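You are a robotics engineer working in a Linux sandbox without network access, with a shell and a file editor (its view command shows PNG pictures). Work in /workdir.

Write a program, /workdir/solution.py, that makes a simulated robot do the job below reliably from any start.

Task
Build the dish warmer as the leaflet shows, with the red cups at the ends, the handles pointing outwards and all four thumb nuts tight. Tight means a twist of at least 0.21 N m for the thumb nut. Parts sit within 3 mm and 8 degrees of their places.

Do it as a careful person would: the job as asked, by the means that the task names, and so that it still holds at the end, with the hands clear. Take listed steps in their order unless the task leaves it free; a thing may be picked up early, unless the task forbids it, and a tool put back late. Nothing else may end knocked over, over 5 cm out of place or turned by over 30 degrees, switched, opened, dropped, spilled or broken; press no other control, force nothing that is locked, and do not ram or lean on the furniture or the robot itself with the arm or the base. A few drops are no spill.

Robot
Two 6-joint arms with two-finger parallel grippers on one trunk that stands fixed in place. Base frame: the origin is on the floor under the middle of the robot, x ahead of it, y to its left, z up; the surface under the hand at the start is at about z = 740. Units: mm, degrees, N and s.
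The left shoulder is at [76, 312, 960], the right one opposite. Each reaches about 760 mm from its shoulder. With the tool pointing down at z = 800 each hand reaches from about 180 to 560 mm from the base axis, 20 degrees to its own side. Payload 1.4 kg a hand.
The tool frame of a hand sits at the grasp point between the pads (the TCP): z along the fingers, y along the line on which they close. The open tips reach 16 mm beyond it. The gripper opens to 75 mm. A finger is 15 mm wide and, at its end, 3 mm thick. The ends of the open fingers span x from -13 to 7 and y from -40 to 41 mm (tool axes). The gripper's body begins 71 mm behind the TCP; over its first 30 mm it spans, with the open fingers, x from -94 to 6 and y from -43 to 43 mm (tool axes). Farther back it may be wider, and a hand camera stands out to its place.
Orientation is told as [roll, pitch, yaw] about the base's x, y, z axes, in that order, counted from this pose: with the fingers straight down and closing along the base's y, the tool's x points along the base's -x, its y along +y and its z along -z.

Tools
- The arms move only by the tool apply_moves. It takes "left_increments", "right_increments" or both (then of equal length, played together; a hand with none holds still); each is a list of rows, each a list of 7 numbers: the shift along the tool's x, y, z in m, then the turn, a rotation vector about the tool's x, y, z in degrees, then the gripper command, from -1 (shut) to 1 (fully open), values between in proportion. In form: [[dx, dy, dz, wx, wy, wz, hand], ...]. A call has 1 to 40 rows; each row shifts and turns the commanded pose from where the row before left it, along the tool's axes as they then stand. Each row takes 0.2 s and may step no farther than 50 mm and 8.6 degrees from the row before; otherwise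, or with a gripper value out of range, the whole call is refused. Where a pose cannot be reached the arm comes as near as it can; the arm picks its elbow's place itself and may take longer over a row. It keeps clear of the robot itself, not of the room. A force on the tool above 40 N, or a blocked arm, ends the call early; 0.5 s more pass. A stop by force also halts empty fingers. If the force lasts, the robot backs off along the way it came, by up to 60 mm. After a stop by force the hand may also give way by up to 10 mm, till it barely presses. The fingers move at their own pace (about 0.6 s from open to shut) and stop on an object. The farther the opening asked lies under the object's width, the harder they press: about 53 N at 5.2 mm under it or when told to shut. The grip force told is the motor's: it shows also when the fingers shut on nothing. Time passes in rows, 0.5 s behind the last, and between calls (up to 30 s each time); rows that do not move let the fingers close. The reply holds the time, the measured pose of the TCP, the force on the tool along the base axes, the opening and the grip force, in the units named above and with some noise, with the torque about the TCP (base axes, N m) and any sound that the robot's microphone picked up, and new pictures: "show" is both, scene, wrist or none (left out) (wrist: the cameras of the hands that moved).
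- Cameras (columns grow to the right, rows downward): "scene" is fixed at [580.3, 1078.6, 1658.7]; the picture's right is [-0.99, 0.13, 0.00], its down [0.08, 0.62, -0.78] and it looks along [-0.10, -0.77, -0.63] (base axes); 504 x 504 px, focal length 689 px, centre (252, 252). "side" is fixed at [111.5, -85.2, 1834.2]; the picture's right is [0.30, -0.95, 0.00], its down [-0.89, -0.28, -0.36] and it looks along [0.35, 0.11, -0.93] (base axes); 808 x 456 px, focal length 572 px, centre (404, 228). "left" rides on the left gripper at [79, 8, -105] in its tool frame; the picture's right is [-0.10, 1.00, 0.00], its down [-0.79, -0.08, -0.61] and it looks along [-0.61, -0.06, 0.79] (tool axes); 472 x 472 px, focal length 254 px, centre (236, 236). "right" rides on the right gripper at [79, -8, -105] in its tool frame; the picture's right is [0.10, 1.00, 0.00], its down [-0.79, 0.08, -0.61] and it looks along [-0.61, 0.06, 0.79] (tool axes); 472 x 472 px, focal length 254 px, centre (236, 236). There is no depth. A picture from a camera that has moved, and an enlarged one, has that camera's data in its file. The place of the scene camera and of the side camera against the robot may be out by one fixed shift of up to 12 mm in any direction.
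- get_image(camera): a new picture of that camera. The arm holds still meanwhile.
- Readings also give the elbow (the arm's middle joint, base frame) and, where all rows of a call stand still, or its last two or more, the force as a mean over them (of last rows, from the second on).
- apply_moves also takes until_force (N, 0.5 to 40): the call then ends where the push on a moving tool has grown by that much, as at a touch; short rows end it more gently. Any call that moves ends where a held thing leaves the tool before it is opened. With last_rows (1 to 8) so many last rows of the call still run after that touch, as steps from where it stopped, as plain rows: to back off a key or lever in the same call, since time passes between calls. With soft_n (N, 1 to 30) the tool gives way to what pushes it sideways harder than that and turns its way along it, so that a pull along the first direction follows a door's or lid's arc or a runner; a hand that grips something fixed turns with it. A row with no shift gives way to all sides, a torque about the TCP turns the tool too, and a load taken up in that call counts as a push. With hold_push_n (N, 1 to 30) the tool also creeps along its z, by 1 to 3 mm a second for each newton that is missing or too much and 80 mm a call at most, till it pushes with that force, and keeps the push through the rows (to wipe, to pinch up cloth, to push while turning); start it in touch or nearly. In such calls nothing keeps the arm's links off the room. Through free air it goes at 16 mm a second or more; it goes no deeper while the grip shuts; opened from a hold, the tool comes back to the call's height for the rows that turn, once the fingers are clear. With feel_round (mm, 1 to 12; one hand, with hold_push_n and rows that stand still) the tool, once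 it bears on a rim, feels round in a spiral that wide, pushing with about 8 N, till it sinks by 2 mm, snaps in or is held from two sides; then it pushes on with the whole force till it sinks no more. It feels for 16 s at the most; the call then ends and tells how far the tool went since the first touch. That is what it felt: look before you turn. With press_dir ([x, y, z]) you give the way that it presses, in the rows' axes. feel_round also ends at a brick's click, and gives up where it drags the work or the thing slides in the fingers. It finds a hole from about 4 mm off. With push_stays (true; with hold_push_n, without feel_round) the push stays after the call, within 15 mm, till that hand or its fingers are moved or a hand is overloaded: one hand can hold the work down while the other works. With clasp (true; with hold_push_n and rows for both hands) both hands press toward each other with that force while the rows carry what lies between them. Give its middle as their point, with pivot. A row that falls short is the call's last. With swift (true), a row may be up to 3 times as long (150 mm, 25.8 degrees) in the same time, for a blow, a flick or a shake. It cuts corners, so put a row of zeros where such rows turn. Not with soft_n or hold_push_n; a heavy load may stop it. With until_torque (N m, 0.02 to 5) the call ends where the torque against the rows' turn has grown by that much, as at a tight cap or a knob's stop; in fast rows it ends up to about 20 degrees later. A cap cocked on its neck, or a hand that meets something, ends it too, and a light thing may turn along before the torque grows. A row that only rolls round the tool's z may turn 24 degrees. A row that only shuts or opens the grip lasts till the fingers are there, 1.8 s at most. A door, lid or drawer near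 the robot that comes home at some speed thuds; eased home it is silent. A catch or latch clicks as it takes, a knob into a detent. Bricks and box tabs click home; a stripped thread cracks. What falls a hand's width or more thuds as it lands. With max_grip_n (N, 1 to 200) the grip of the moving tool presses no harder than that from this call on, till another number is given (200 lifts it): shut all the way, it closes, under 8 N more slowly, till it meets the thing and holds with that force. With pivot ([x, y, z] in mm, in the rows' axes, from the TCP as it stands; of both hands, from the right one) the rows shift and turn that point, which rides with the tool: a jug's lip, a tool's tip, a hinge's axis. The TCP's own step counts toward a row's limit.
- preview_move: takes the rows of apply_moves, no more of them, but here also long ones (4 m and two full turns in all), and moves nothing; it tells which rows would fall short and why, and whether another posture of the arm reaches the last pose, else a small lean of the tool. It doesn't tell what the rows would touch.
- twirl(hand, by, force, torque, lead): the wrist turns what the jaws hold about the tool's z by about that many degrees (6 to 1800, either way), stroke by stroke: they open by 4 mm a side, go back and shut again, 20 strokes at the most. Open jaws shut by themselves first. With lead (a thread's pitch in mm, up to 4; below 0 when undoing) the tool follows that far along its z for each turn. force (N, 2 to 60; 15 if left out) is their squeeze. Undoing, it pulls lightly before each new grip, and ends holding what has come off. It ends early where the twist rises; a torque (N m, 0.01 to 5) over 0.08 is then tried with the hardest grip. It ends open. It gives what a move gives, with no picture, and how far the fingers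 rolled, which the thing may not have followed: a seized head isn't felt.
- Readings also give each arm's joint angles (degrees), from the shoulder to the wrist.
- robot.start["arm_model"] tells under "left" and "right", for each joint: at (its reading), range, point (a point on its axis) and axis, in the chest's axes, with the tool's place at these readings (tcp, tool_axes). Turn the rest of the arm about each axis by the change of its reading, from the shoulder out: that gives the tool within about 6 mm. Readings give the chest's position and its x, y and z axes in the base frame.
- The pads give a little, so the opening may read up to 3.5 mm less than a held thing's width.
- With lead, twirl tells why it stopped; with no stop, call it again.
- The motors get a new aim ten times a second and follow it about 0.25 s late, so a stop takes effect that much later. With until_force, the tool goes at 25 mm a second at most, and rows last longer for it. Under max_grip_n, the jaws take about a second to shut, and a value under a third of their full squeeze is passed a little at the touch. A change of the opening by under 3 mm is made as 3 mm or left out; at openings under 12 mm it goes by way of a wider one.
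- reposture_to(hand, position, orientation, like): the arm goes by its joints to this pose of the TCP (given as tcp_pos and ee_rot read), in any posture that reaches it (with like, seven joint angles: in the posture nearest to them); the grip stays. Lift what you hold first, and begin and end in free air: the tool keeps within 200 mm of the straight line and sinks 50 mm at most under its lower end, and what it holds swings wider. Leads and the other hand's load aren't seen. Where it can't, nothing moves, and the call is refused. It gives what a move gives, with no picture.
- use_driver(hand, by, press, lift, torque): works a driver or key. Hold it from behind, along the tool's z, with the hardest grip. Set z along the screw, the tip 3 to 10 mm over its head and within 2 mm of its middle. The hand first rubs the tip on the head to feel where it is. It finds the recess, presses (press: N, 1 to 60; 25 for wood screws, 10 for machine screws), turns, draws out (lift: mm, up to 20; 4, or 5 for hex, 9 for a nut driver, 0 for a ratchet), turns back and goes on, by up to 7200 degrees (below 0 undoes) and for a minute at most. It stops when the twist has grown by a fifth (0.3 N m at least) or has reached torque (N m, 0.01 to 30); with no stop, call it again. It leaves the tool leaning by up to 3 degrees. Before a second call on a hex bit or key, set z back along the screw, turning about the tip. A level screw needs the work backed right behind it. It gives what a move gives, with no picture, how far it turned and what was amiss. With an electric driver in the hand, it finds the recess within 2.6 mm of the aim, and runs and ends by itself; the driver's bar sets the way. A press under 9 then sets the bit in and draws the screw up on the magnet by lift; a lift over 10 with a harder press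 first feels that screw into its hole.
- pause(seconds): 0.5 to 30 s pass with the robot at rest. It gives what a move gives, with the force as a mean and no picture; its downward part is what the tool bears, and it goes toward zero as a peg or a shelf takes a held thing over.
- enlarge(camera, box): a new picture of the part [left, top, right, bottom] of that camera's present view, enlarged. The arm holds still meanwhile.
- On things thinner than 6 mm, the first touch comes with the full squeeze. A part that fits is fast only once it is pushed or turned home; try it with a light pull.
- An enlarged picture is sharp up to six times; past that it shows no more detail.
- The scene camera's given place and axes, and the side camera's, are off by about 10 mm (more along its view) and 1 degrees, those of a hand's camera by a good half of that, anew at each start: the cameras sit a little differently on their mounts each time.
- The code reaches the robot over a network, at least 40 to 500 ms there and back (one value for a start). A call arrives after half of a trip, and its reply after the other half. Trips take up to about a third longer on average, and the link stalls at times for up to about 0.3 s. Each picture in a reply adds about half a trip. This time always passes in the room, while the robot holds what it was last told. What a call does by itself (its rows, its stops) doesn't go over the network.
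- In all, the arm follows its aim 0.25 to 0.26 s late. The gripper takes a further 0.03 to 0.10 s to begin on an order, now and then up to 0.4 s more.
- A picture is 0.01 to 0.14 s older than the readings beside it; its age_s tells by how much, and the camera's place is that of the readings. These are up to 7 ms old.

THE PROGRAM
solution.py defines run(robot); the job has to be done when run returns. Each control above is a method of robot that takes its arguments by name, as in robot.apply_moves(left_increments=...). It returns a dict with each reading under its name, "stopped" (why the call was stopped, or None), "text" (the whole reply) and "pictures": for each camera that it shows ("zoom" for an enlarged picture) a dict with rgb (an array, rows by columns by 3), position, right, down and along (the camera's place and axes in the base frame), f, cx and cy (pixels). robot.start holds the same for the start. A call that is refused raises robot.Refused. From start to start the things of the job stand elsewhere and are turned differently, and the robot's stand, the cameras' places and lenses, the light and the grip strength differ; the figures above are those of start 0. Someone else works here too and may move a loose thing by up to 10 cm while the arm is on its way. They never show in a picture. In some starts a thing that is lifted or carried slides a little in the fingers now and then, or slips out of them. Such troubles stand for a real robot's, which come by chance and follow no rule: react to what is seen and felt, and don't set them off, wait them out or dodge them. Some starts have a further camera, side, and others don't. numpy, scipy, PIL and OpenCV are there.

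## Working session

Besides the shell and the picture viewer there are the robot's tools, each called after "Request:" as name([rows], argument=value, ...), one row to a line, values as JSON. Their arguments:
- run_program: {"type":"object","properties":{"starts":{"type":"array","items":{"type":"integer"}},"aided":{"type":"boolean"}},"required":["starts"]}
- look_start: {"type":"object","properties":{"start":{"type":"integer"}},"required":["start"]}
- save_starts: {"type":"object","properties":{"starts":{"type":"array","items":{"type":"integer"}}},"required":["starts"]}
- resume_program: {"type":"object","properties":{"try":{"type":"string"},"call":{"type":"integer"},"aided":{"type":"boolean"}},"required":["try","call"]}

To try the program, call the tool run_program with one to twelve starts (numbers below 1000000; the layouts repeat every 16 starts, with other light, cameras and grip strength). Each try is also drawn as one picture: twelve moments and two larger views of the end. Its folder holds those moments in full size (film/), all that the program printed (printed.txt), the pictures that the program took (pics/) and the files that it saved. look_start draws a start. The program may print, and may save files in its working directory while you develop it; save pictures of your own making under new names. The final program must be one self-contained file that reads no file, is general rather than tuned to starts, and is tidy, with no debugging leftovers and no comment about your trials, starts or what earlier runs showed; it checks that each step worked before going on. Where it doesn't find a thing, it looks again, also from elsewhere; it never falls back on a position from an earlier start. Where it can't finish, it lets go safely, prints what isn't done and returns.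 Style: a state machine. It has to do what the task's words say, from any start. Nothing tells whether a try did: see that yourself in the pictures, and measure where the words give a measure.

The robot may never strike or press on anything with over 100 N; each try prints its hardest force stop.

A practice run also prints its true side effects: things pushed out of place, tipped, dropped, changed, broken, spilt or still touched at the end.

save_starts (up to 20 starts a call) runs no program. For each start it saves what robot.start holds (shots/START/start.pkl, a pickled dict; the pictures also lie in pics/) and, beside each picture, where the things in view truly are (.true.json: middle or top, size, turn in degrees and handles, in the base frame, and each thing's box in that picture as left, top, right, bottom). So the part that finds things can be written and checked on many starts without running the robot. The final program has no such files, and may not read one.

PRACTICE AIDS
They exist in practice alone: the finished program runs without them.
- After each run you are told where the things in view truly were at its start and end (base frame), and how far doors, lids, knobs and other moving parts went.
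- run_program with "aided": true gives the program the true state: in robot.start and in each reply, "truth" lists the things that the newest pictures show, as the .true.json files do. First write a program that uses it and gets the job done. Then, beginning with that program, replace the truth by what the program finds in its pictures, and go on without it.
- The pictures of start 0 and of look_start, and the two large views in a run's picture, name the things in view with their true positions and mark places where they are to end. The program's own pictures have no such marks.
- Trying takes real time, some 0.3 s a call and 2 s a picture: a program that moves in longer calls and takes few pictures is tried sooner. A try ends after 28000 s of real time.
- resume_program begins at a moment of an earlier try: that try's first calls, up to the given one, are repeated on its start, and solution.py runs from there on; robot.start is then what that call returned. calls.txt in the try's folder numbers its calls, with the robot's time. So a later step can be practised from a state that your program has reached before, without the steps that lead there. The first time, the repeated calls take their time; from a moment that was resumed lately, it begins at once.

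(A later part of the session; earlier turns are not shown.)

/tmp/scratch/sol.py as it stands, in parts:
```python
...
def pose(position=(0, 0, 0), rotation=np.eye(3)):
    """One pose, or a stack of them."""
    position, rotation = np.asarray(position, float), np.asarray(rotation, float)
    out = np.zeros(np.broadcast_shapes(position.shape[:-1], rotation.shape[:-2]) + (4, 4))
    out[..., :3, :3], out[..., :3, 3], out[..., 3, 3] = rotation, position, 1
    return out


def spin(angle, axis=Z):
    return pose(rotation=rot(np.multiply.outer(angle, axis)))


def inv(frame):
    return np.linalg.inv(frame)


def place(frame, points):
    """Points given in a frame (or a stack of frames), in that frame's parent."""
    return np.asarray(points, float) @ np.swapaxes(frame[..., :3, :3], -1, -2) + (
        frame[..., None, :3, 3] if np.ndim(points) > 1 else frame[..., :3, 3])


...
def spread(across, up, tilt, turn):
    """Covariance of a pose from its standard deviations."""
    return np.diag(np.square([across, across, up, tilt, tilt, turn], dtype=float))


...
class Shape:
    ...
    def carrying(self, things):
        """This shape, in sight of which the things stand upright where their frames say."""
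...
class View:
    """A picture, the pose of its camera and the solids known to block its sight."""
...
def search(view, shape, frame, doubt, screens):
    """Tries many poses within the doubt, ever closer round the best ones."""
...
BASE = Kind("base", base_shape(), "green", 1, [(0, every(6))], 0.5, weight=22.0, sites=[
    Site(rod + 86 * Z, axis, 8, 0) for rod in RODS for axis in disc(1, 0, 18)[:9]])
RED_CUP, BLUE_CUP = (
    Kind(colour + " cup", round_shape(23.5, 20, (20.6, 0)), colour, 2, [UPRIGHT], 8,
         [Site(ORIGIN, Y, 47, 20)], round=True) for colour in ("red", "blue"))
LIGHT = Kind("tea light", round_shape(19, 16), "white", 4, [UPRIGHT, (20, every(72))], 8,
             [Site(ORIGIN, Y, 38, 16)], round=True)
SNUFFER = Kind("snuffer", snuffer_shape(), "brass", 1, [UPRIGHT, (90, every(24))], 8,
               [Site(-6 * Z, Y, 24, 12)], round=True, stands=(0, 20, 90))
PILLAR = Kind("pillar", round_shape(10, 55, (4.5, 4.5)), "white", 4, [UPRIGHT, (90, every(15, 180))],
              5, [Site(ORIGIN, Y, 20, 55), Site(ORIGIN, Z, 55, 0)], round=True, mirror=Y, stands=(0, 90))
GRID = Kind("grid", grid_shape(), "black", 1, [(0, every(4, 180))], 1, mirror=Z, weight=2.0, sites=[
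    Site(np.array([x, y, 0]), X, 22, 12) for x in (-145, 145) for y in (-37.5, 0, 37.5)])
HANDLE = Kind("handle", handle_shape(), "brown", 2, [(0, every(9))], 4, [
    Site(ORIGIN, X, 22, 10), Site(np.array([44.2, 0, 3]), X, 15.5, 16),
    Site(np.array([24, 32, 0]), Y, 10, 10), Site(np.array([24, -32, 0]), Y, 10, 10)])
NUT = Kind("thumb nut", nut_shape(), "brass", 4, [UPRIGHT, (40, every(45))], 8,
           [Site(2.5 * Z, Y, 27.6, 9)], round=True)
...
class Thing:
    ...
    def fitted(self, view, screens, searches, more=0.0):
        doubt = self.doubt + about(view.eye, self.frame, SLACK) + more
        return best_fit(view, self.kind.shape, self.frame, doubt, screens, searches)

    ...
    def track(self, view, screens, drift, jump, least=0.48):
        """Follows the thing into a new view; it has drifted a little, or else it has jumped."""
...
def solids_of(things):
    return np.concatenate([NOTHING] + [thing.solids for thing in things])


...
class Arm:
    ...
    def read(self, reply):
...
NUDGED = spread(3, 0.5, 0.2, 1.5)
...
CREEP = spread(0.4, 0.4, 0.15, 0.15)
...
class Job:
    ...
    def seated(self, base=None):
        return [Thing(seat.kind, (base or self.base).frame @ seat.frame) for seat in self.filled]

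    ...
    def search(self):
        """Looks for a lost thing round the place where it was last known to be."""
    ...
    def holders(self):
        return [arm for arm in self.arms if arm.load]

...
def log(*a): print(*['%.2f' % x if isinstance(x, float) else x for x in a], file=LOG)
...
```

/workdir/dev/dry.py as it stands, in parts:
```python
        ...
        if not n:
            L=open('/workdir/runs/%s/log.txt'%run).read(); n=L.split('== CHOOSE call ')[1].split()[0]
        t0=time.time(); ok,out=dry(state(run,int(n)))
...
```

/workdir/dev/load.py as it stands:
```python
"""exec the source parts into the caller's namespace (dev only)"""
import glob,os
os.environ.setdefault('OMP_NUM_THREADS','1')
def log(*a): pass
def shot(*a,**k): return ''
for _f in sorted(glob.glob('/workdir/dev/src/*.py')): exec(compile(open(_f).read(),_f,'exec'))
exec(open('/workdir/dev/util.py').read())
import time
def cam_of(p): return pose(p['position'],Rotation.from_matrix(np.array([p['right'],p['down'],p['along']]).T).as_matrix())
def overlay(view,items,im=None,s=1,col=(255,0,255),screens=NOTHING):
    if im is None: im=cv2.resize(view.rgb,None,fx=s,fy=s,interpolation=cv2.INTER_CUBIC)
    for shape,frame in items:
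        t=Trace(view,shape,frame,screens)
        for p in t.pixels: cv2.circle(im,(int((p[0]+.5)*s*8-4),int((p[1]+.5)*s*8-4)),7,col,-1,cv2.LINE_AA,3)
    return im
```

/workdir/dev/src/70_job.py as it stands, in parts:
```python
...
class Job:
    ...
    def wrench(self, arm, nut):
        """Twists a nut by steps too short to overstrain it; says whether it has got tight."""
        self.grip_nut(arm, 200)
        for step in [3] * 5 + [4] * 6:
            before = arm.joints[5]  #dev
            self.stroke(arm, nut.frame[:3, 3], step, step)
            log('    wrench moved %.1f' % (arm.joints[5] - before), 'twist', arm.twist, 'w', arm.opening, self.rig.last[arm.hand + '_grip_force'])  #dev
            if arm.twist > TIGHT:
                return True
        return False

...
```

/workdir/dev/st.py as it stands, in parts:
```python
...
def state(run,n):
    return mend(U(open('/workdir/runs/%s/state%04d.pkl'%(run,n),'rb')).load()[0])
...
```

```bash
cd /workdir; ls runs/038_start80/state* | tail -30 | xargs -n1 basename | tr '\n' ' '; cat > /tmp/t.py <<'E'
exec(open('/workdir/dev/st.py').read())
for run in ['038_start80','038_start87']:
  for f in sorted(glob.glob('/workdir/runs/%s/state*'%run))[-26:]:
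    n=int(f[-8:-4]); j=state(run,n)
    print(run,n,*[(a.hand,a.joints.round(2),(a.command-a.joints).round(2)) for a in j.arms[1:]])
E
python3 /tmp/t.py; grep -n "!!" runs/038_start80/log.txt | cut -c1-420 | head -5
```

```text
state0363.pkl state0372.pkl state0405.pkl state0409.pkl state0415.pkl state0423.pkl state0434.pkl state0454.pkl state0464.pkl state0483.pkl state0491.pkl state0502.pkl state0509.pkl state0522.pkl state0529.pkl state0540.pkl state0672.pkl state0682.pkl state0703.pkl state0708.pkl state0715.pkl state0725.pkl state0799.pkl state0808.pkl state0826.pkl state0978.pkl state1044.pkl state1051.pkl state1061.pkl state1141.pkl 038_start80 415 ('right', array([-32.02,   3.39,  98.66,  79.51,  88.53, -19.22]), array([-0.02, -0.04,  0.02,  0.02, -0.  ,  0.08]))
038_start80 423 ('right', array([ 17.12,  42.72,  84.77,  38.85,  52.1 , -66.39]), array([-0.42, -1.92, -1.12,  0.9 , -1.16, -0.92]))
038_start80 434 ('right', array([ -3.33,  23.91, 118.23,  60.47,  37.5 ,  61.69]), array([-0.08, -1.38, -0.78,  0.75,  0.04, -0.25]))
038_start80 454 ('right', array([17.6 , 43.5 , 86.34, 15.51, 99.05, 16.03]), array([ 0.03, -0.03, -0.12,  0.16,  0.02,  0.03]))
038_start80 464 ('right', array([ 28.42,   6.23, 120.02,  35.76,  97.95,  29.28]), array([ 0.09, -1.77,  0.06, -0.77,  1.25,  0.22]))
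038_start80 483 ('right', array([ 27.96,   8.6 , 117.54,  36.08,  97.41,  28.23]), array([-0.18, -1.55, -0.76,  0.9 , -0.03, -0.73]))
038_start80 491 ('right', array([ 3.17, 49.12, 67.63, 48.95, 87.53,  2.11]), array([ 0.  , -2.07, -1.46,  1.21,  0.1 ,  0.  ]))
038_start80 502 ('right', array([ 18.25,   7.84, 115.09,  43.43,  91.07,  19.41]), array([-0.2 , -1.12, -1.23,  0.85,  0.01, -0.76]))
038_start80 509 ('right', array([-7.27, 37.66, 91.6 , 22.47, 92.74,  9.53]), array([ 0.23, -1.91,  0.71,  0.7 ,  0.9 ,  0.6 ]))
038_start80 522 ('right', array([ 58.92,  56.33,  41.12,  67.36, 111.79,  57.46]), array([-0.04,  1.02, -0.03,  0.47, -0.01, -0.67]))
038_start80 529 ('right', array([ -8.51,  25.86, 107.72,  37.03,  59.4 , -68.46]), array([-0.4 , -1.57, -1.1 ,  1.02, -1.2 , -1.07]))
038_start80 540 ('right', array([50.34, 50.22, 52.68, 47.4 , 85.32, -1.35]), array([-0.02, -2.07, -0.93,  0.96, -0.  , -0.02]))
038_start80 672 ('right', array([-31.97,   2.35, 100.32,  78.62,  87.91, -19.98]), array([ 0.18, -0.93,  0.49,  0.79,  0.7 , -0.29]))
038_start80 682 ('right', array([-12.27,  25.29, 108.08,  29.46,  72.3 , -38.38]), array([-0.14, -2.71,  0.47,  0.89, -0.56, -1.11]))
038_start80 703 ('right', array([56.02, 43.78, 62.3 , 48.35, 84.46, -4.23]), array([-0.12,  0.02, -0.16,  0.14, -0.05, -0.11]))
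038_start80 708 ('right', array([-31.64,   2.06,  99.8 ,  79.26,  88.06, -19.65]), array([-0.15, -0.64,  1.01,  0.15,  0.55, -0.63]))
038_start80 715 ('right', array([-31.62,   1.98,  99.95,  79.29,  88.09, -19.73]), array([-0.17, -0.56,  0.86,  0.12,  0.52, -0.54]))
038_start80 725 ('right', array([-31.61,   1.84, 100.16,  79.31,  88.13, -19.72]), array([-0.18, -0.42,  0.65,  0.1 ,  0.48, -0.55]))
038_start80 799 ('right', array([-31.67,   1.67, 100.33,  79.4 ,  88.16, -19.78]), array([-0.12, -0.25,  0.48,  0.  ,  0.45, -0.5 ]))
038_start80 808 ('right', array([ 2.49, 32.92, 95.4 , 51.86, 87.09, 90.38]), array([ 0.08, -1.85, -0.19,  0.5 ,  0.1 , -0.05]))
038_start80 826 ('right', array([ 29.15,  25.15,  91.9 ,  63.1 ,  86.76, -83.77]), array([-0.09, -1.9 ,  0.1 ,  0.22,  0.06, -0.57]))
038_start80 978 ('right', array([ 16.51,  18.46,  93.93,  68.32,  87.39, 113.57]), array([-0.08, -0.04, -0.02,  0.06,  0.  , -0.08]))
038_start80 1044 ('right', array([  29.05,   21.17,   99.77,   60.28,   86.93, -113.48]), array([-0.11, -1.43, -1.08,  0.7 , -0.  , -0.67]))
038_start80 1051 ('right', array([-13.49,  46.26,  72.88,  62.03,  87.57, -84.65]), array([-0.13, -2.12, -0.65,  0.21,  0.03, -0.02]))
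038_start80 1061 ('right', array([ 25.9 ,  14.85, 106.25,  59.48,  87.59,  32.91]), array([-0.13, -1.32, -1.09,  0.61, -0.03, -0.79]))
038_start80 1141 ('right', array([  37.94,    4.8 ,  120.14,   55.94,   86.59, -111.27]), array([-0.19, -1.04, -1.08,  0.76,  0.03, -0.55]))
038_start87 459 ('right', array([-12.43,  52.61,  61.12,  50.27,  88.44, -10.99]), array([-0.11, -1.86, -1.79,  1.23, -0.2 , -0.77]))
038_start87 470 ('right', array([ 22.74,   5.19, 119.56,  40.05,  96.25,  22.86]), array([-0.16, -0.81, -1.58,  1.23, -0.09, -0.69]))
038_start87 484 ('right', array([ 25.66,  40.67,  96.09,  18.3 ,  51.45, -55.28]), array([ 0.14, -1.73, -1.1 ,  0.63,  0.02,  0.04]))
038_start87 493 ('right', array([-28.4 ,   1.71, 100.02,  76.8 ,  91.95, -17.71]), array([-0.23, -0.86,  0.86,  0.6 ,  0.8 ,  0.72]))
038_start87 504 ('right', array([-28.42,   1.67, 100.08,  76.98,  92.01, -17.63]), array([-0.21, -0.82,  0.81,  0.42,  0.74,  0.64]))
038_start87 516 ('right', array([-20.27,  18.58,  98.73,  49.44,  64.23, -65.22]), array([-0.11, -0.03, -0.11,  0.08, -0.1 , -0.16]))
038_start87 520 ('right', array([ 22.64,  41.34,  73.43,  77.75, 131.98,  38.36]), array([-0.19,  1.41, -1.22,  0.97, -0.84,  1.06]))
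038_start87 527 ('right', array([-35.  ,  39.87,  91.37,  50.14,  69.81,  82.77]), array([-0.24, -1.62, -1.59,  0.88,  0.02, -0.74]))
038_start87 538 ('right', array([  66.01,   61.56,   34.53,   75.12,  112.81, -107.76]), array([ 0.03,  1.76, -1.5 ,  1.12,  0.03,  0.04]))
038_start87 621 ('right', array([-28.41,   1.19, 101.14,  76.96,  91.56, -17.52]), array([-0.22, -0.34, -0.25,  0.44, -0.55,  0.53]))
038_start87 630 ('right', array([-14.89,  26.23, 107.31,  32.32,  74.24, -51.05]), array([-0.41, -2.15, -1.2 ,  0.78, -1.15, -0.02]))
038_start87 656 ('right', array([62.71, 39.94, 71.04, 43.33, 85.85, -7.74]), array([-0.32, -1.16, -4.05,  2.52,  0.03,  0.01]))
038_start87 727 ('right', array([-28.28,   1.75, 101.32,  76.23,  92.93, -18.9 ]), array([-0.35, -0.9 , -0.44,  1.17, -0.18,  0.31]))
038_start87 736 ('right', array([-25.76,  44.19,  78.25,  56.86,  92.27, -84.69]), array([ 0.03, -2.8 , -0.66,  0.73, -0.05,  0.11]))
038_start87 769 ('right', array([20.58, 23.63, 89.46, 66.44, 90.18, 73.97]), array([ 0.07,  0.  , -0.11,  0.18,  0.12, -0.03]))
038_start87 775 ('right', array([ 14.91,  35.63,  99.46,  42.81,  91.92, -29.1 ]), array([-0.04, -1.72, -0.9 ,  0.67, -0.04, -0.04]))
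038_start87 785 ('right', array([ 9.09, 32.51, 94.4 , 51.64, 91.33, 18.58]), array([ 0.  , -0.11, -0.02,  0.13,  0.  ,  0.  ]))
038_start87 789 ('right', array([ 48.25,  -7.52, 132.12,  44.73, 119.77, -98.01]), array([ 0.33, -0.48,  0.69, -0.75,  1.49,  0.97]))
038_start87 791 ('right', array([ 48.17,  -7.48, 132.19,  44.69, 119.77, -98.03]), array([ 0.09, -0.11,  0.08, -0.05,  0.1 ,  0.03]))
038_start87 795 ('right', array([ -8.33, -10.91, 119.39,  61.09,  59.47, -38.47]), array([-0.3 , -0.51,  0.86, -0.83, -1.46,  0.58]))
038_start87 802 ('right', array([  7.95,  22.74, 113.75,  41.98,  91.71,  25.14]), array([-0.01, -1.19, -1.41,  1.07, -0.04, -0.11]))
038_start87 812 ('right', array([26.9 , 30.09, 84.64, 63.49, 91.33,  1.  ]), array([ 0.07, -1.4 , -1.34,  0.86, -0.  , -0.03]))
038_start87 892 ('right', array([  33.1 ,   17.25,  104.46,   56.85,   91.01, -113.92]), array([-0.05, -1.32, -1.04,  0.6 , -0.13, -0.05]))
038_start87 900 ('right', array([-28.38,  47.32,  71.15,  37.63,  91.5 ,   0.01]), array([ 0.01, -2.05, -0.85,  0.62,  0.06, -0.08]))
038_start87 910 ('right', array([ 30.01,   4.17, 117.62,  56.2 ,  68.97, -86.75]), array([ 0.07, -1.02, -1.07,  0.5 ,  0.02, -0.54]))
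038_start87 983 ('right', array([ 43.84,   3.24, 121.15,  53.81,  90.7 , -96.59]), array([ 0.03, -0.86, -1.4 ,  1.07,  0.03, -0.63]))
1001:    !! apply_moves stopped in row 6 (left hand): the torque grew by the amount asked; the commanded pose is now the measured one | left joints allow a turn about the tool's z of: [230.0, -10.0] stopped in row 6 (left hand): the torque grew by the amount asked; the commanded pose is now the measured one
1006:    !! apply_moves stopped in row 4 (left hand): the torque grew by the amount asked; the commanded pose is now the measured one | left joints allow a turn about the tool's z of: [220.0, -10.0] stopped in row 4 (left hand): the torque grew by the amount asked; the commanded pose is now the measured one
1011:    !! apply_moves stopped in row 23 (left hand): the torque grew by the amount asked; the commanded pose is now the measured one | left joints allow a turn about the tool's z of: [0.0, -240.0] stopped in row 23 (left hand): the torque grew by the amount asked; the commanded pose is now the measured one
1033:    !! apply_moves stopped in row 6 (left hand): the torque grew by the amount asked; the commanded pose is now the measured one | left joints allow a turn about the tool's z of: [220.0, -20.0] stopped in row 6 (left hand): the torque grew by the amount asked; the commanded pose is now the measured one
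1038:    !! apply_moves stopped in row 5 (left hand): the torque grew by the amount asked; the commanded pose is now the measured one | left joints allow a turn about the tool's z of: [210.0, -30.0] stopped in row 5 (left hand): the torque grew by the amount asked; the commanded pose is now the measured one
```

```bash
cd /workdir; f(){ sed -n $2,$3p runs/038_start$1/log.txt | grep -E "nut height|stroked|!!|wrench|SETB|==" | sed -E 's/apply_moves stopped in (row [0-9]+).*/\1/' | cut -c1-90 | paste -sd' ' | sed 's/ *nut height/\nnut height/g; s/  */ /g; s/wrench moved/wr/g; s/ w 26\.[0-9]* 5[0-9.]*//g'; echo ------; }; f 80 985 1104; f 80 1330 1530;  f 92 1390 1535
```

```text
== CHOOSE call 540 t 1014.00 cpu 82.79 == TIGHTEN call 540 t 1014.00 cpu 82.79
nut height 5.77 in tool [ 0.53 0.98 14.99] stroked 114.06 0.10 26.50 False
nut height 6.31 in tool [-2.3 -1.89 13.21] !! row 6 stroked -99.42 -0.04 45.60 True
nut height 6.22 in tool [-1.05 0.22 14.46] !! row 4 stroked -97.22 -0.01 46.00 True
nut height 6.23 in tool [ 0.64 0.05 15.09] !! row 23 stroked 113.53 0.02 46.00 True
nut height 5.69 in tool [-0.2 1.06 14.1 ] stroked 112.76 0.12 26.50 False
nut height 4.60 in tool [-1.05 -0.57 14.48] stroked 114.02 0.12 26.50 False
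nut height 4.18 in tool [-2.37 -1.51 13.4 ] stroked 114.03 0.12 26.90 False
nut height 3.41 in tool [-0.39 1.16 13.16] !! row 6 stroked -93.18 -0.04 46.00 True
nut height 3.17 in tool [ 0.89 0.26 13.41] !! row 5 stroked -85.65 0.01 45.60 True
nut height 2.24 in tool [ 1.07 1.37 14.23] wr 3.2 twist 0.14 wr 3.4 twist 0.08 wr 2.8 twist 0.10 wr 3.6 twist 0.08 wr 2.7 twist 0.10 wr 4.3 twist 0.12 wr 3.6 twist 0.08 wr 4.1 twist 0.12 wr 4.0 twist 0.13 wr 3.9 twist 0.09 wr 3.4 twist 0.12 stroked 113.77 0.11 26.50 False
nut height 2.64 in tool [-0.65 -0.6 12.85] stroked 113.11 0.09 26.50 False
nut height 1.61 in tool [ 0.28 1. 14.47] stroked 112.91 0.10 26.50 False
nut height 0.71 in tool [ 0.36 0.02 13.05] !! row 22 stroked 92.68 0.00 46.40 True
nut height 0.02 in tool [-1.97 0.12 14.94] wr 1.7 twist 0.40 wr 1.9 twist 0.28 wr 2.6 twist 0.24 wr 1.5 twist 0.25 wr 2.3 twist 0.39 wr 2.2 twist 0.43 wr 2.1 twist 0.48 wr 2.2 twist 0.46 wr 1.1 twist 0.57
------
== CHOOSE call 826 t 1597.50 cpu 92.58 == TIGHTEN call 826 t 1597.50 cpu 92.58
nut height 6.81 in tool [-0.57 0.89 13.7 ] !! row 4 stroked -103.89 0.03 46.00 True
nut height 7.28 in tool [ 0.77 0.84 13.19] stroked 113.78 0.13 26.10 False
nut height 6.39 in tool [ 0.2 0.92 13.96] !! row 6 stroked -83.54 0.00 46.40 True
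nut height 6.17 in tool [ 1.99 0.88 14.11] !! row 6 stroked -99.04 0.02 45.60 True
nut height 6.01 in tool [ 0.64 0.39 14.27] stroked 113.63 0.10 26.90 False
nut height 5.59 in tool [ 1.53 0.33 13.94] !! row 5 stroked -81.68 -0.04 45.60 True
nut height 5.20 in tool [ 1.23 0.46 13.55] stroked 113.61 0.12 26.90 False
nut height 4.54 in tool [ 1. 1.27 14.59] !! row 6 stroked -86.09 -0.01 45.60 True
nut height 4.11 in tool [ 1.92 -0.18 12.89] !! row 24 stroked 113.22 -0.03 45.60 True
nut height 3.51 in tool [ 0.17 0.45 14.15] !! row 6 stroked -97.13 -0.03 46.40 True
nut height 3.07 in tool [ 0.69 0.26 14.02] !! row 6 stroked -99.16 -0.01 45.60 True
nut height 3.22 in tool [ 1.74 1.11 13.68] !! row 13 stroked -14.04 -0.01 46.40 True
nut height 2.90 in tool [ 0.87 0.14 12.74] !! row 6 stroked -94.27 -0.01 46.00 True
nut height 2.85 in tool [ 1.12 0.51 14.93] stroked 113.46 0.10 26.50 False
nut height 1.95 in tool [ 0.78 0.53 14.41] !! row 6 stroked -85.82 0.03 46.40 True
nut height 1.87 in tool [ 1.18 0.02 13.02] wr 3.1 twist 0.07 wr 2.5 twist 0.12 wr 3.3 twist 0.11 wr 3.3 twist 0.12 wr 3.3 twist 0.09 wr 4.9 twist 0.09 wr 3.9 twist 0.10 wr 4.2 twist 0.13 wr 4.7 twist 0.12 wr 3.8 twist 0.10 wr 3.9 twist 0.10 stroked 113.50 0.12 26.10 False SETBACK the thumb nut does not get tight == RECOVER call 973 t 1831.70 cpu 96.01 == CHOOSE call 978 t 1838.40 cpu 96.02 == TIGHTEN call 978 t 1838.40 cpu 96.02
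nut height 1.34 in tool [-1.02 0.01 13.96] stroked 114.39 0.12 26.50 False
nut height 0.29 in tool [ 2.53 0.91 12.65] !! row 6 stroked -88.17 -0.05 46.40 True
nut height -0.44 in tool [ 0.07 1.1 14.08] wr 3.4 twist 0.09 wr 3.8 twist 0.08 wr 2.9 twist 0.12 wr 3.3 twist 0.16 wr 3.7 twist 0.11 wr 3.8 twist 0.11 wr 4.6 twist 0.09 wr 4.6 twist 0.09 wr 4.0 twist 0.09 wr 4.1 twist 0.12 wr 3.9 twist 0.12 !! row 4 stroked -65.82 0.01 46.40 True
nut height 0.22 in tool [ 0.52 1.04 12.85] wr 2.9 twist 0.11 wr 3.5 twist 0.16 wr 2.8 twist 0.11 wr 3.4 twist 0.12 wr 2.8 twist 0.10 wr 3.8 twist 0.11 wr 4.0 twist 0.11 wr 4.7 twist 0.08 wr 4.5 twist 0.03 wr 3.7 twist 0.11 wr 4.3 twist 0.08 stroked 109.86 0.87 26.10 True
nut height -0.34 in tool [ 1.21 1.58 13.4 ] wr 0.7 twist 0.64 == CHOOSE call 1044 t 1946.90 cpu 97.28 == PICK call 1044 t 1946.90 cpu 97.49 == FIT call 1051 t 1958.90 cpu 97.84
------
== CHOOSE call 1029 t 1942.00 cpu 134.79 == TIGHTEN call 1029 t 1942.00 cpu 134.80
nut height 6.28 in tool [-1.59 0.43 13.43] stroked 113.94 0.08 26.70 False
nut height 5.61 in tool [ 1.21 2.3 13.62] !! row 6 stroked -96.34 0.00 45.60 True
nut height 5.38 in tool [ 1.62 1.44 14.98] !! row 6 stroked -100.99 0.00 46.40 True
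nut height 5.58 in tool [ 0.8 1.36 13.1 ] !! row 6 stroked -98.61 -0.02 45.90 True
nut height 5.71 in tool [ 0.78 1.04 14.03] !! row 23 stroked 113.43 0.00 46.20 True
nut height 4.73 in tool [-2.2 -0.27 14.55] !! row 6 stroked -99.94 0.01 46.40 True
nut height 4.82 in tool [-0.72 0.45 13.93] !! row 6 stroked -96.82 0.00 45.90 True
nut height 4.69 in tool [ 0.34 1.71 14.96] !! row 6 stroked -94.05 0.03 46.40 True
nut height 4.66 in tool [ 0.92 0.1 14.29] !! row 6 stroked -101.79 0.01 45.60 True
nut height 4.47 in tool [ 0.99 -0.56 13.7 ] stroked 113.82 0.12 26.50 False
nut height 3.87 in tool [-2.45 -0.85 14.54] !! row 6 stroked -101.30 0.04 46.40 True
nut height 3.70 in tool [ 0.96 1.15 12.89] !! row 17 stroked 29.37 -0.04 45.90 True
nut height 3.40 in tool [-0.14 0.82 13.24] !! row 6 stroked -100.73 -0.02 45.90 True
nut height 3.11 in tool [ 0.83 0.7 15.1 ] stroked 113.57 0.10 26.20 False
nut height 2.31 in tool [ 0.75 0.62 12.68] stroked 113.75 0.12 26.20 False
nut height 1.83 in tool [ 1.29 0.86 14.04] stroked 113.42 0.11 26.20 False SETBACK the thumb nut does not get tight == RECOVER call 1161 t 2171.50 cpu 138.02 == CHOOSE call 1166 t 2179.20 cpu 138.04 == TIGHTEN call 1166 t 2179.20 cpu 138.04
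nut height 0.64 in tool [-0.5 0.77 12.62] !! row 5 stroked -100.20 0.00 46.40 True
nut height 0.40 in tool [ 0.76 1.66 14.07] wr 3.7 twist 0.09 wr 3.3 twist 0.10 wr 2.7 twist 0.09 wr 2.7 twist 0.08 wr 3.9 twist 0.09 wr 4.1 twist 0.14 wr 4.9 twist 0.09 wr 4.6 twist 0.09 wr 3.6 twist 0.12 wr 4.2 twist 0.12 wr 3.3 twist 0.14 stroked 113.72 0.08 26.70 False
nut height -0.05 in tool [-0.11 0.46 13.45] !! row 21 stroked 87.36 0.01 46.20 True
nut height -0.85 in tool [ 0.71 0.61 13.84] wr 1.9 twist 0.30 wr 1.8 twist 0.46 wr 1.4 twist 0.47 wr 1.3 twist 0.49 == CHOOSE call 1217 t 2270.80 cpu 139.02 == PICK call 1217 t 2270.80 cpu 139.33
------
```

```bash
cd /workdir; f(){ sed -n $2,$3p runs/038_start$1/log.txt | grep -vE "in hand|track thumb" | sed 's/lead \[[^]]*\]//' | cut -c1-150; echo ------; }; f 88 1588 1626; f 89 1025 1120; 
```

```text
== FIT call 1311 t 2731.80 cpu 313.10
    right 13 free miss [-2.86  2.7  -1.2   0.38  0.31  0.12]  F [-6.3, -3.4, -1.6] w 26.40
    track base sup 0.61 seen 0.14 [-1.31 -2.65 -4.    0.01 -0.08  0.32] #619
    offset [-5.86 -1.94 40.65] tilt 0.66
    lowest 6
    right 3 free miss [-0.77  1.27  0.97 -0.39 -0.16  0.03]  F [-0.5, 1.4, 2.8] w 26.40
    track base sup 0.62 seen 0.03 [-3.17  3.51 -0.38 -0.02 -0.08 -0.08] #621
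    track base sup 0.56 seen 0.09 [ 1.06 -1.24 -0.47  0.15 -0.43  0.25] #622
    offset [-2.1  -1.97 21.97] tilt 0.42
    right 1 free miss [-0.44  1.54  0.89  0.07 -0.11 -0.1 ]  F [0.0, 0.7, 2.9] w 26.40
    track base sup 0.52 seen 0.04 [-0.88  0.05 -0.14 -0.1  -0.01  0.23] #624
    track base sup 0.66 seen 0.12 [ 0.22  0.21  0.4   0.32 -0.24 -0.25] #625
    offset [-1.74  0.11 19.44] tilt 0.18
    right 8 touch miss [-1.54  0.17 10.71  0.06  0.27  0.3 ]  F [2.7, 0.4, 11.8] w 26.40
    track base sup 0.53 seen 0.03 [-3.58 -0.46 -0.32  0.05  0.47 -0.25] #627
    track base sup 0.62 seen 0.12 [ 0.46 -0.9  -0.95 -0.02 -0.33  0.11] #628
    offset [-0.95 -1.96 15.84] tilt 0.53
    stuck [ 0.01 -1.56 14.27] trim [0. 0. 0.]
    right 26 touch miss [-0.56  2.06  7.73  0.36 -0.63  0.25]  F [-6.7, -3.5, 3.4] w 26.20
    track base sup 0.61 seen 0.04 [ 0.22  0.66  0.23  0.07 -0.04  0.03] #630
    offset [-1.89  0.46  9.42] tilt 0.56
    right 4 free miss [-0.8   0.43 -0.27 -0.03  0.09  0.1 ]  F [-0.4, -0.3, -4.5] w 36.20
== CHECK call 1327 t 2760.50 cpu 314.41
    track base sup 0.00 seen 0.00 [0. 0. 0. 0. 0. 0.] #631
    track base sup 0.63 seen 0.14 [-0.23 -0.69  0.01 -0.55 -0.17 -0.43] #632
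  checked thumb nut True [ 1.96  2.65 10.54 -0.16  1.56 -0.  ]
SETBACK the thumb nut does not sit right
== RECOVER call 1329 t 2760.50 cpu 314.63
------
== FIT call 626 t 1394.20 cpu 78.12
    right 21 free miss [ 0.1  -3.41 -7.68 -0.63  0.37 -0.14]  F [-4.6, -11.4, -2.0] w 26.50
    track base sup 0.75 seen 0.31 [-0.07 -1.31 -1.64 -0.12 -0.66  0.23] #271
    offset [ 1.96 -0.48 32.94] tilt 0.53
    lowest 6
    right 2 free miss [ 1.06 -1.17 -4.95 -0.07  0.26 -0.13]  F [-0.1, 0.0, 2.1] w 26.50
    track base sup 0.86 seen 0.07 [ 0.49  0.04 -0.75 -0.2  -0.47 -0.04] #273
    offset [ 1.7   0.87 17.05] tilt 0.51
    right 8 touch miss [ 1.84 -0.83  5.33 -0.01 -0.52 -0.2 ]  F [-1.1, 3.0, 7.0] w 26.50
    track base sup 0.83 seen 0.07 [ 0.43 -0.36 -0.47 -0.07 -0.19  0.02] #275
    offset [ 0.67  1.75 10.46] tilt 0.39
    stuck [ 0.63  2.07 11.26] trim [0. 0. 0.]
    right 26 touch miss [ 2.92 -1.36  8.33  0.55 -0.85 -0.34]  F [-4.2, -6.8, 3.6] w 26.30
    track base sup 0.82 seen 0.07 [-0.19 -0.26 -0.33 -0.05 -0.15  0.03] #277
    offset [ 0.55  2.06 10.32] tilt 0.87
    stuck [ 0.52  2.41 11.22] trim [-0.44 -1.45  0.  ]
    right 27 touch miss [ 4.68 -1.64 10.31  1.01 -1.05 -0.49]  F [-4.1, -9.8, 3.2] w 26.30
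    track base sup 0.83 seen 0.07 [-0.31 -0.09 -0.15 -0.07 -0.09 -0.02] #279
    offset [ 0.44  2.15 10.23] tilt 1.25
    stuck [ 0.41  2.51 11.19] trim [-0.81 -3.13  0.  ]
    right 30 touch miss [ 6.43 -1.57 12.    0.91 -1.22 -0.93]  F [-5.0, -11.4, 3.7] w 26.30
    track base sup 0.80 seen 0.06 [-0.35  0.39 -0.5   0.03  0.02 -0.  ] #281
    offset [ 0.51  2.22 10.  ] tilt 1.26
    stuck [ 0.49  2.62 11.12] trim [-1.09 -4.89  0.  ]
    right 44 touch miss [ 6.42 -2.37  8.24  1.03 -1.18 -0.67]  F [-4.4, -12.2, 3.3] w 26.30
    track base sup 0.81 seen 0.06 [-0.38  0.1  -0.07  0.07 -0.04 -0.02] #283
    offset [ 0.58  2.08 10.03] tilt 1.28
    stuck [ 0.56  2.47 11.13] trim [-1.44 -5.    0.  ]
    right 29 touch miss [ 7.02 -2.9  13.73  0.91 -1.62 -1.01]  F [-4.5, -9.0, 4.2] w 26.30
    track base sup 0.79 seen 0.06 [ 0.25 -0.17 -0.16  0.01 -0.11 -0.04] #285
    offset [0.7  2.31 9.71] tilt 1.41
    right 4 free miss [-0.04 -1.72 -5.11 -0.27  0.14  0.01]  F [0.3, 0.2, -4.1] w 36.10
== CHECK call 646 t 1458.10 cpu 79.09
    track base sup 0.78 seen 0.05 [ 0.67  0.32  0.57  0.24 -0.22 -0.27] #286
  checked thumb nut True [ 1.82 -1.09 11.82  0.93  1.27  0.  ]
SETBACK the thumb nut does not sit right
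== RECOVER call 647 t 1458.10 cpu 79.18
== CHOOSE call 649 t 1461.40 cpu 79.18
== SEARCH call 649 t 1461.40 cpu 79.18
    right 25 free miss [ 1.05  0.73 -0.57  0.14 -0.24  0.1 ]  F [4.9, -2.0, 2.0] w 36.10
    left 10 free miss [-2.15 -0.67 -0.56 -0.11  0.18 -0.51]  F [-3.4, 6.5, -3.3] w 0.00
  in seat 0.68 True [-2.02  1.29  7.07 -0.15  0.5  -0.  ]
  searched thumb nut [(np.float64(0.68), array([293., 144., 845.]), 1)]
    left 8 free miss [ 1.19  0.4   1.52  0.38 -0.2  -0.02]  F [3.1, -0.9, 1.9] w 0.00
  in seat 0.57 True [-2.01  1.31  7.06 -0.12  0.51 -0.  ]
  searched thumb nut [(np.float64(0.55), array([297., 151., 839.]), 2)]
    left 21 free miss [-0.17 -1.17  0.09  0.18  0.04  0.23]  F [-6.9, 5.3, -2.1] w 0.00
  in seat 0.66 False [-3.02  0.97  7.77 -0.22  0.45 -0.  ]
  searched thumb nut [(np.float64(0.65), array([293., 145., 844.]), 0)]
== CHOOSE call 656 t 1483.00 cpu 81.04
  plan thumb nut left 0.08 direct [293. 145. 844.] lean 0/0 put [295. 142. 857.]
== PICK call 656 t 1483.00 cpu 81.28
    left 5 free miss [ 0.35 -0.    1.2  -0.28 -0.34 -0.31]  F [4.4, -3.1, 2.1] w 41.10
    left 5 free miss [ 0.41 -1.38  0.36 -0.16 -0.05 -0.1 ]  F [0.6, -0.4, 2.5] w 41.10
    left 2 touch miss [ 0.61  0.09  0.67 -0.09 -0.11  0.  ]  F [-0.1, -1.2, 2.4] w 41.10
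    gripped [26.3] 27.60
    left 6 free miss [  9.86  -7.57 -36.04  -0.41  -0.19  -0.  ]  F [-0.2, -1.3, -25.5] w 26.00
SETBACK an arm has not got where it was sent
== RECOVER call 662 t 1497.10 cpu 81.36
    left 6 touch miss [ 14.12 -11.62 -35.3   -1.44  -1.15  -0.12]  F [-4.2, 0.1, -26.2] w 26.30
== CHOOSE call 665 t 1502.30 cpu 81.37
== SET_DOWN call 665 t 1502.30 cpu 81.39
    left 10 free miss [ 0.08 -0.78 -0.61 -0.46  0.03 -0.15]  F [-5.2, -0.2, -0.3] w 26.00
    left 7 touch miss [-2.18 -0.6   2.11 -0.19  0.43 -0.25]  F [-1.0, -0.9, 7.5] w 26.00
    left 4 free miss [ 2.27 -0.24  1.03  0.05 -0.31 -0.07]  F [-1.1, -0.4, -2.9] w 36.10
== CHOOSE call 671 t 1514.80 cpu 81.57
  plan thumb nut left 0.05 direct [343. 284. 747.] lean 0/0 put [295. 142. 857.]
== PICK call 671 t 1514.80 cpu 81.93
    left 5 free miss [-2.04  0.77 -3.17  0.22  0.5  -0.11]  F [-4.5, 1.8, -0.9] w 42.10
    left 4 free miss [ 0.39 -0.44  0.08 -0.02  0.23 -0.11]  F [1.2, 1.4, 3.3] w 42.10
    left 2 touch miss [ 0.21  0.22 -0.91 -0.04  0.13 -0.11]  F [0.9, 0.7, 3.1] w 42.10
    gripped [26.3] 27.60
    left 6 free miss [ 0.67  0.06  0.02 -0.06 -0.4   0.2 ]  F [-1.2, 0.0, -4.0] w 26.30
== FIT call 678 t 1527.40 cpu 82.18
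------
```

```bash
cd /workdir; grep -h "checked handle\|checked grid" runs/03[68]*/log.txt; grep -h "checked thumb" runs/03[68]*/log.txt | awk '{print}' | cut -c22- | paste - - - | column -t -s$'\t'; grep -h "in seat" runs/038_start8[18]/log.txt runs/038_start92/log.txt| head -20
```

```text
  checked grid True [ 0.56  0.2  -1.61 -0.31 -1.34 -0.14]
  checked handle True [ 0.41 -1.13 -2.87 -4.77  0.84 -0.09]
  checked handle True [ 0.32  0.46 -1.26  5.72 -0.55 -0.13]
  checked grid True [ 0.34 -0.48 -1.93 -0.18 -1.53 -0.05]
  checked handle True [ 0.52  0.93 -0.76  8.73 -1.19  0.01]
  checked handle True [ 0.45  0.21  0.26 -8.87 -0.58  0.04]
  checked grid True [ 0.43  0.23 -1.87 -0.18 -0.9  -0.16]
  checked handle True [ 0.78  1.08 -0.74  8.66 -0.89 -0.13]
  checked handle True [ 0.65  0.22 -0.14 -8.84 -0.85 -0.08]
  checked grid True [ 1.89  0.97 18.89  0.15 -0.9   0.3 ]
  checked grid True [ 1.24 -0.48 -1.3  -0.04 -0.6   0.08]
  checked handle True [ 0.51  0.8  -0.7   8.72 -0.81 -0.17]
  checked handle True [-0.65  0.5   1.32 -7.16 -0.18 -0.02]
  checked grid True [-1.89  7.17 15.55  0.01 -2.24 -0.18]
  checked grid True [ 0.72 -0.77 -2.14 -0.17 -1.34  0.  ]
  checked handle True [ 0.83  0.99 -0.64  8.83 -0.49 -0.01]
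  checked handle True [ 0.62  0.36 -0.45 -7.4  -0.96  0.03]
  checked grid True [-0.16 -0.67 -1.44 -0.27 -1.8  -0.11]
  checked handle True [ 0.94  0.8  -0.88  9.11 -1.01 -0.08]
  checked handle True [ 1.88  0.2  -1.68 -8.81 -0.75 -0.34]
  checked grid True [ 1.13 -0.73 -2.02 -0.4  -1.02 -0.03]
  checked handle True [-0.71  0.04  0.24 -8.35  0.98  0.12]
  checked handle True [ 0.97  0.74  4.44  8.95 -5.92  0.35]
  in seat 0.57 False [-2.76  0.05 15.86  0.24  2.89  0.48]
  in seat 0.49 False [-1.1  -0.87  9.76  0.47  2.53  0.24]
  in seat 0.58 False [ 0.29 -0.24 14.35  2.37 -1.66  0.67]
  in seat 0.50 False [-2.93 -2.49  8.83  0.45  1.84 -0.09]
  in seat 0.59 False [ 3.86 -4.7   9.58  1.06 -2.02  0.62]
  in seat 0.53 False [ 1.63 -4.    8.87 -2.45  0.18  0.11]
  in seat 0.51 False [ 2.7   2.44 11.52  0.39 -2.65 -0.06]
  in seat 0.65 False [ 0.47 -3.35 15.73  1.13 -1.02  0.51]
  in seat 0.42 True [0. 0. 0. 0. 0. 0.]
  in seat 0.45 False [-0.65 -2.33  8.37  1.08 -0.89  0.45]
  in seat 0.51 False [-3.8  -0.75  8.01  4.21  4.57 -1.2 ]
  in seat 0.50 False [ 0.18  0.66  4.93  4.84 -1.25  0.65]
  in seat 0.57 False [ 1.07  1.08 10.35  0.82 -3.33  0.18]
  in seat 0.54 False [ 1.78  2.34  8.49  2.66 -3.12  1.03]
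  in seat 0.52 False [ 1.48  2.27  9.23  2.37 -3.04  0.88]
  in seat 0.54 False [ 1.76  1.6   8.75  2.72 -2.82  0.86]
  in seat 0.54 False [ 4.18  2.62  5.09  2.09 -3.71  1.1 ]
  in seat 0.59 False [ 3.11  2.61  9.69  1.4  -3.42  0.53]
  in seat 0.62 False [ 2.55 -1.32 10.18  1.5  -3.26  0.63]
  in seat 0.62 False [ 1.63 -1.95 11.61  1.33 -2.72  0.43]bash: column: command not found
```

```bash
cd /workdir; cat dev/data.py | head -40; cat > /tmp/t.py <<'E'
exec(open('/workdir/dev/st.py').read())
import re
def shots(run):
    f=open('/workdir/runs/%s/shots.pkl'%run,'rb'); out=[]
    try:
        while True: out.append(pickle.load(f))
    except EOFError: return out
def mk(s): return View(dict(rgb=cv2.imdecode(s['rgb'],1),f=s['f'],cx=s['cx'],cy=s['cy']),s['camera'],s['screens'])
def built(job,kinds):
    out=[]
    for seat in job.filled:
        fr=seat.frame
        if seat.kind is HANDLE and not any(o.thread and o.frame[0,3]*fr[0,3]>0 for o in job.filled):
            fr=fr@pose((0,0,1.6))@spin(8.5,Y)
        if seat.kind in kinds: out.append(Thing(seat.kind,fr))
    return replace(BASE,shape=BASE.shape.carrying(out))
want=sys.argv[1]
for run in sys.argv[2:]:
    L=open('/workdir/runs/%s/log.txt'%run).read().split('\n'); S=shots(run)
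    for i,l in enumerate(L):
        if not l.startswith('== FIT'): continue
        job=state(run,int(l.split()[3])); seat=job.todo[0]
        if seat.kind.name!=want: continue
        kind=built(job,(RED_CUP,BLUE_CUP,SNUFFER,PILLAR,GRID,HANDLE,NUT))
        base=Thing(kind,job.base.frame,spread(3,2,.6,.8)); print(run,l, job.holders()[0].hand)
        j=i+1; new=None; n=0
        while not L[j].startswith('==') and n<6:
            m=re.search(r'track (.*) sup (\S+) seen (\S+) .*#(\d+)',L[j])
            if m and m.group(1)==want: part=Thing(seat.kind,S[int(m.group(4))]['frame']); first=True
            if m and m.group(1)=='base':
                s=S[int(m.group(4))]; v=mk(s); old=(m.group(2),m.group(3))
                if first:
                    sc=solids_of([part]+[t for t in job.seated(base) if t.kind is LIGHT])
                    ok=base.track(v,sc,CREEP,NUDGED,least=.55); f=base.fitted(v,sc,0)
                    new=(place(inv(base.frame),part.frame[:3,3])-seat.frame[:3,3]).round(1),ok,'%.2f %.2f %d'%(f.support,f.seen,f.evidence)
                first=False
            if L[j].startswith('    offset'): print('   ',L[j][11:34],old,'->',*new); n+=1
            j+=1
E
python3 /tmp/t.py "thumb nut" 038_start87 038_start89 038_start88
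```

```text
exec(open('/workdir/dev/load.py').read())
def mkview(v): return View(dict(rgb=cv2.imdecode(v['rgb'],1),f=v['f'],cx=v['cx'],cy=v['cy']),v['camera'],v['screens'])
def loadrun(path):
    o=pickle.load(open(path+'/out.pkl','rb'))
    for v in o['views']: v['view']=mkview(v)
    b=[t for t in o['truth'] if t['name']=='warmer base'][0]
    tb=shifted(spin(b['yaw']),[b['centre'][0],b['centre'][1],TABLE])
    import re
    l=[x for x in open(path+'/log.txt') if x.startswith('base ')][0]
    n=[float(x) for x in re.findall(r'-?\d+\.\d*',l)[:4]]
    mb=shifted(spin(n[3]),n[:3]); o['base']=mb; o['align']=mb@inv(tb)
    for t in o['truth']: t['at']=place(o['align'],t['centre'])
    return o
RUNS=['runs/010_start%d'%s for s in range(17,29) if s!=24]
038_start87 == FIT call 527 t 897.20 cpu 56.25 right
    [-1.94 -2.48 36.23] til ('0.77', '0.34') -> [-1.2 -2.1 38. ] True 0.79 0.51 151
    [ 1.94 -1.42 18.48] til ('0.78', '0.07') -> [ 2.  -0.7 19.3] True 0.71 0.15 86
    [ 0.18 -0.07  6.79] til ('0.78', '0.06') -> [0.3 0.7 8.3] True 0.74 0.13 87
038_start87 == FIT call 630 t 1097.10 cpu 59.14 right
    [  0.98 -10.76  34.13]  ('0.82', '0.14') -> [-0.6 -7.8 33.6] True 0.73 0.36 170
    [-4.95 -4.74 19.92] til ('0.84', '0.09') -> [-6.3 -3.1 19.9] True 0.70 0.30 160
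    [-1.01 -6.52 13.95] til ('0.84', '0.10') -> [-1.7 -5.5 14.5] True 0.71 0.28 152
    [-1.14 -5.98 14.23] til ('0.84', '0.09') -> [-1.9 -5.2 14.6] True 0.71 0.29 154
    [-1.8  -6.36 12.84] til ('0.79', '0.08') -> [-2.5 -5.8 13.8] True 0.68 0.28 149
    [-2.25 -5.72 13.29] til ('0.79', '0.08') -> [-2.6 -5.2 14.2] True 0.70 0.28 151
038_start87 == FIT call 736 t 1330.50 cpu 62.39 right
    [-1.27 -2.05 32.06] til ('0.71', '0.14') -> [-1.7 -2.3 31.5] True 0.65 0.33 147
    [ 3.93 -3.74 13.21] til ('0.63', '0.04') -> [ 0.  -4.9 14.9] True 0.66 0.18 130
    [ 1.71 -3.96 13.18] til ('0.61', '0.04') -> [-1.1 -5.4 15.3] True 0.64 0.18 122
    [ 2.98 -4.29 14.52] til ('0.64', '0.04') -> [-1.1 -5.5 15.9] True 0.67 0.18 132
    [ 3.24 -3.74 12.48] til ('0.66', '0.04') -> [-1.1 -5.1 14.2] True 0.65 0.18 129
    [ 0.65 -2.7  12.51] til ('0.66', '0.04') -> [-3.9 -4.1 14.6] True 0.65 0.19 132
038_start87 == FIT call 802 t 1476.70 cpu 70.62 right
    [-1.79  2.8  36.5 ] til ('0.84', '0.23') -> [-1.8  2.7 36.7] True 0.67 0.67 142
    [-1.13  0.28 21.52] til ('0.76', '0.10') -> [-1.  -0.1 22.4] True 0.60 0.24 114
    [-0.26 -0.38  7.15] til ('0.84', '0.07') -> [ 0.1 -1.   8.6] True 0.65 0.21 102
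038_start87 == FIT call 900 t 1671.00 cpu 74.24 right
    [ 4.34  1.01 39.55] til ('0.84', '0.26') -> [ 3.   1.  39.2] True 0.72 0.86 143
    [ 0.68  0.1  21.33] til ('0.80', '0.18') -> [ 0.7 -0.1 21.1] True 0.70 0.52 112
    [0.28 0.07 7.06] tilt 0 ('0.74', '0.15') -> [ 0.5 -0.2  7. ] True 0.67 0.45 100
038_start89 == FIT call 504 t 1106.10 cpu 74.63 right
    [-1.66 -7.53 35.22] til ('0.88', '0.07') -> [-1.1 -5.9 35.7] True 0.67 0.30 151
    [ 1.72 -2.85 19.29] til ('0.89', '0.06') -> [ 1.7 -1.4 19.4] True 0.62 0.26 140
    [ 0.66 -2.   18.76] til ('0.85', '0.05') -> [ 0.8 -0.6 18.9] True 0.64 0.25 142
    [-0.49  0.65  9.08] til ('0.80', '0.04') -> [0.1 1.2 9.1] True 0.65 0.22 131
038_start89 == FIT call 626 t 1394.20 cpu 78.12 right
    [ 1.96 -0.48 32.94] til ('0.75', '0.31') -> [ 1.1 -0.3 31.9] True 0.68 0.62 168
    [ 1.7   0.87 17.05] til ('0.86', '0.07') -> [ 0.3  0.8 16. ] True 0.69 0.15 140
    [ 0.67  1.75 10.46] til ('0.83', '0.07') -> [-0.8  1.6  9.7] True 0.64 0.14 134
    [ 0.55  2.06 10.32] til ('0.82', '0.07') -> [-0.9  1.6  9.9] True 0.65 0.14 133
    [ 0.44  2.15 10.23] til ('0.83', '0.07') -> [-0.9  1.5 10. ] True 0.65 0.14 129
    [ 0.51  2.22 10.  ] til ('0.80', '0.06') -> [-0.9  1.5 10. ] True 0.64 0.14 128
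038_start89 == FIT call 678 t 1527.40 cpu 82.18 left
    [ 35.21 -16.35  38.22]  ('0.58', '0.37') -> [ 0.9 -3.2 36.7] False 0.36 0.80 85
    [ 0.88  0.27 23.16] til ('0.84', '0.11') -> [-31.9  15.2  19.2] False 0.31 0.23 45
    [-0.43 -0.48 16.73] til ('0.81', '0.10') -> [-33.5  14.4  11.9] False 0.29 0.18 38
    [-6.12  1.11 12.86] til ('0.62', '0.10') -> [-33.   16.3  10.7] False 0.30 0.19 38
    [-1.35  1.69  8.83] til ('0.83', '0.07') -> [-31.8  16.1   5.9] False 0.28 0.16 32
038_start89 == FIT call 771 t 1787.30 cpu 85.87 right
    [-0.57 -3.9  38.13] til ('0.71', '0.24') -> [-0.8 -3.6 39.1] True 0.73 0.58 94
    [-1.65 -1.02 20.85] til ('0.80', '0.15') -> [-1.9 -0.9 21.5] True 0.68 0.48 89
    [-0.13 -0.38  6.4 ] til ('0.82', '0.11') -> [-0.1  0.2  7.4] True 0.64 0.38 71
038_start89 == FIT call 949 t 2152.00 cpu 90.72 right
    [ 0.54  3.57 37.47] til ('0.70', '0.37') -> [ 0.9  2.5 40.5] True 0.72 0.57 126
    [ 1.08  1.46 21.  ] til ('0.87', '0.18') -> [ 1.6  0.6 23.6] True 0.67 0.30 119
    [-0.19  0.53  5.42] til ('0.87', '0.14') -> [ 0.5 -0.2  7.7] True 0.66 0.25 96
038_start88 == FIT call 1027 t 2098.90 cpu 302.01 right
    [-3.65 -1.79 34.46] til ('0.89', '0.06') -> [-4.  -0.8 34.3] True 0.75 0.25 169
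    [ 0.53 -0.92 19.82] til ('0.91', '0.05') -> [ 0.5  0.  19.7] True 0.69 0.22 157
    [0.09 0.1  7.39] tilt 0 ('0.90', '0.06') -> [-0.2  0.9  8.2] True 0.70 0.20 151
038_start88 == FIT call 1158 t 2379.20 cpu 305.32 right
    [-4.05 10.03 38.54] til ('0.80', '0.10') -> [-4.8 10.9 38.8] True 0.76 0.36 170
    [-1.66  5.43 19.35] til ('0.88', '0.11') -> [-2.4  6.2 20. ] True 0.68 0.34 154
    [-3.29  6.41 19.22] til ('0.87', '0.11') -> [-3.6  7.1 20.2] True 0.71 0.33 157
    [-2.54  4.83 16.38] til ('0.86', '0.12') -> [-2.9  5.6 17.2] True 0.69 0.33 155
    [-4.25  8.54 12.76] til ('0.84', '0.10') -> [-3.9  8.9 14.3] True 0.71 0.32 154
    [-0.11  6.8  13.  ] til ('0.84', '0.12') -> [ 0.7  7.3 15. ] True 0.72 0.33 158
038_start88 == FIT call 1208 t 2490.00 cpu 309.88 left
    [ 0.17  0.37 36.74] til ('0.79', '0.15') -> [-0.7  0.8 37.6] True 0.75 0.44 71
    [-0.4   0.22 19.84] til ('0.66', '0.13') -> [-1.2  1.1 21.4] True 0.69 0.36 84
    [-0.09  0.12  6.25] til ('0.65', '0.11') -> [-0.8  0.6  8. ] True 0.68 0.30 78
038_start88 == FIT call 1311 t 2731.80 cpu 313.10 right
    [-5.86 -1.94 40.65] til ('0.61', '0.14') -> [-5.8 -1.6 39.4] True 0.67 0.33 156
    [-2.1  -1.97 21.97] til ('0.56', '0.09') -> [-2.8 -2.1 19.6] True 0.66 0.18 133
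    [-1.74  0.11 19.44] til ('0.66', '0.12') -> [-1.5 -0.3 16.8] True 0.64 0.17 127
    [-0.95 -1.96 15.84] til ('0.62', '0.12') -> [-0.6 -2.2 13.4] True 0.63 0.17 126
    [-1.89  0.46  9.42] til ('0.61', '0.04') -> [-0.8  0.9  7.2] True 0.64 0.15 128
038_start88 == FIT call 1435 t 3009.00 cpu 317.79 right
    [ 0.82 -1.01 37.88] til ('0.76', '0.23') -> [ 1.2 -1.1 38.9] True 0.72 0.39 112
    [ 0.36  1.76 20.79] til ('0.78', '0.09') -> [ 0.4  0.7 23.5] True 0.69 0.20 87
    [ 1.86  2.48 11.93] til ('0.83', '0.08') -> [ 2.   1.2 15.1] True 0.69 0.18 85
    [0.34 1.37 6.1 ] tilt 0 ('0.80', '0.09') -> [ 0.4 -0.1  8.8] True 0.70 0.18 85
```

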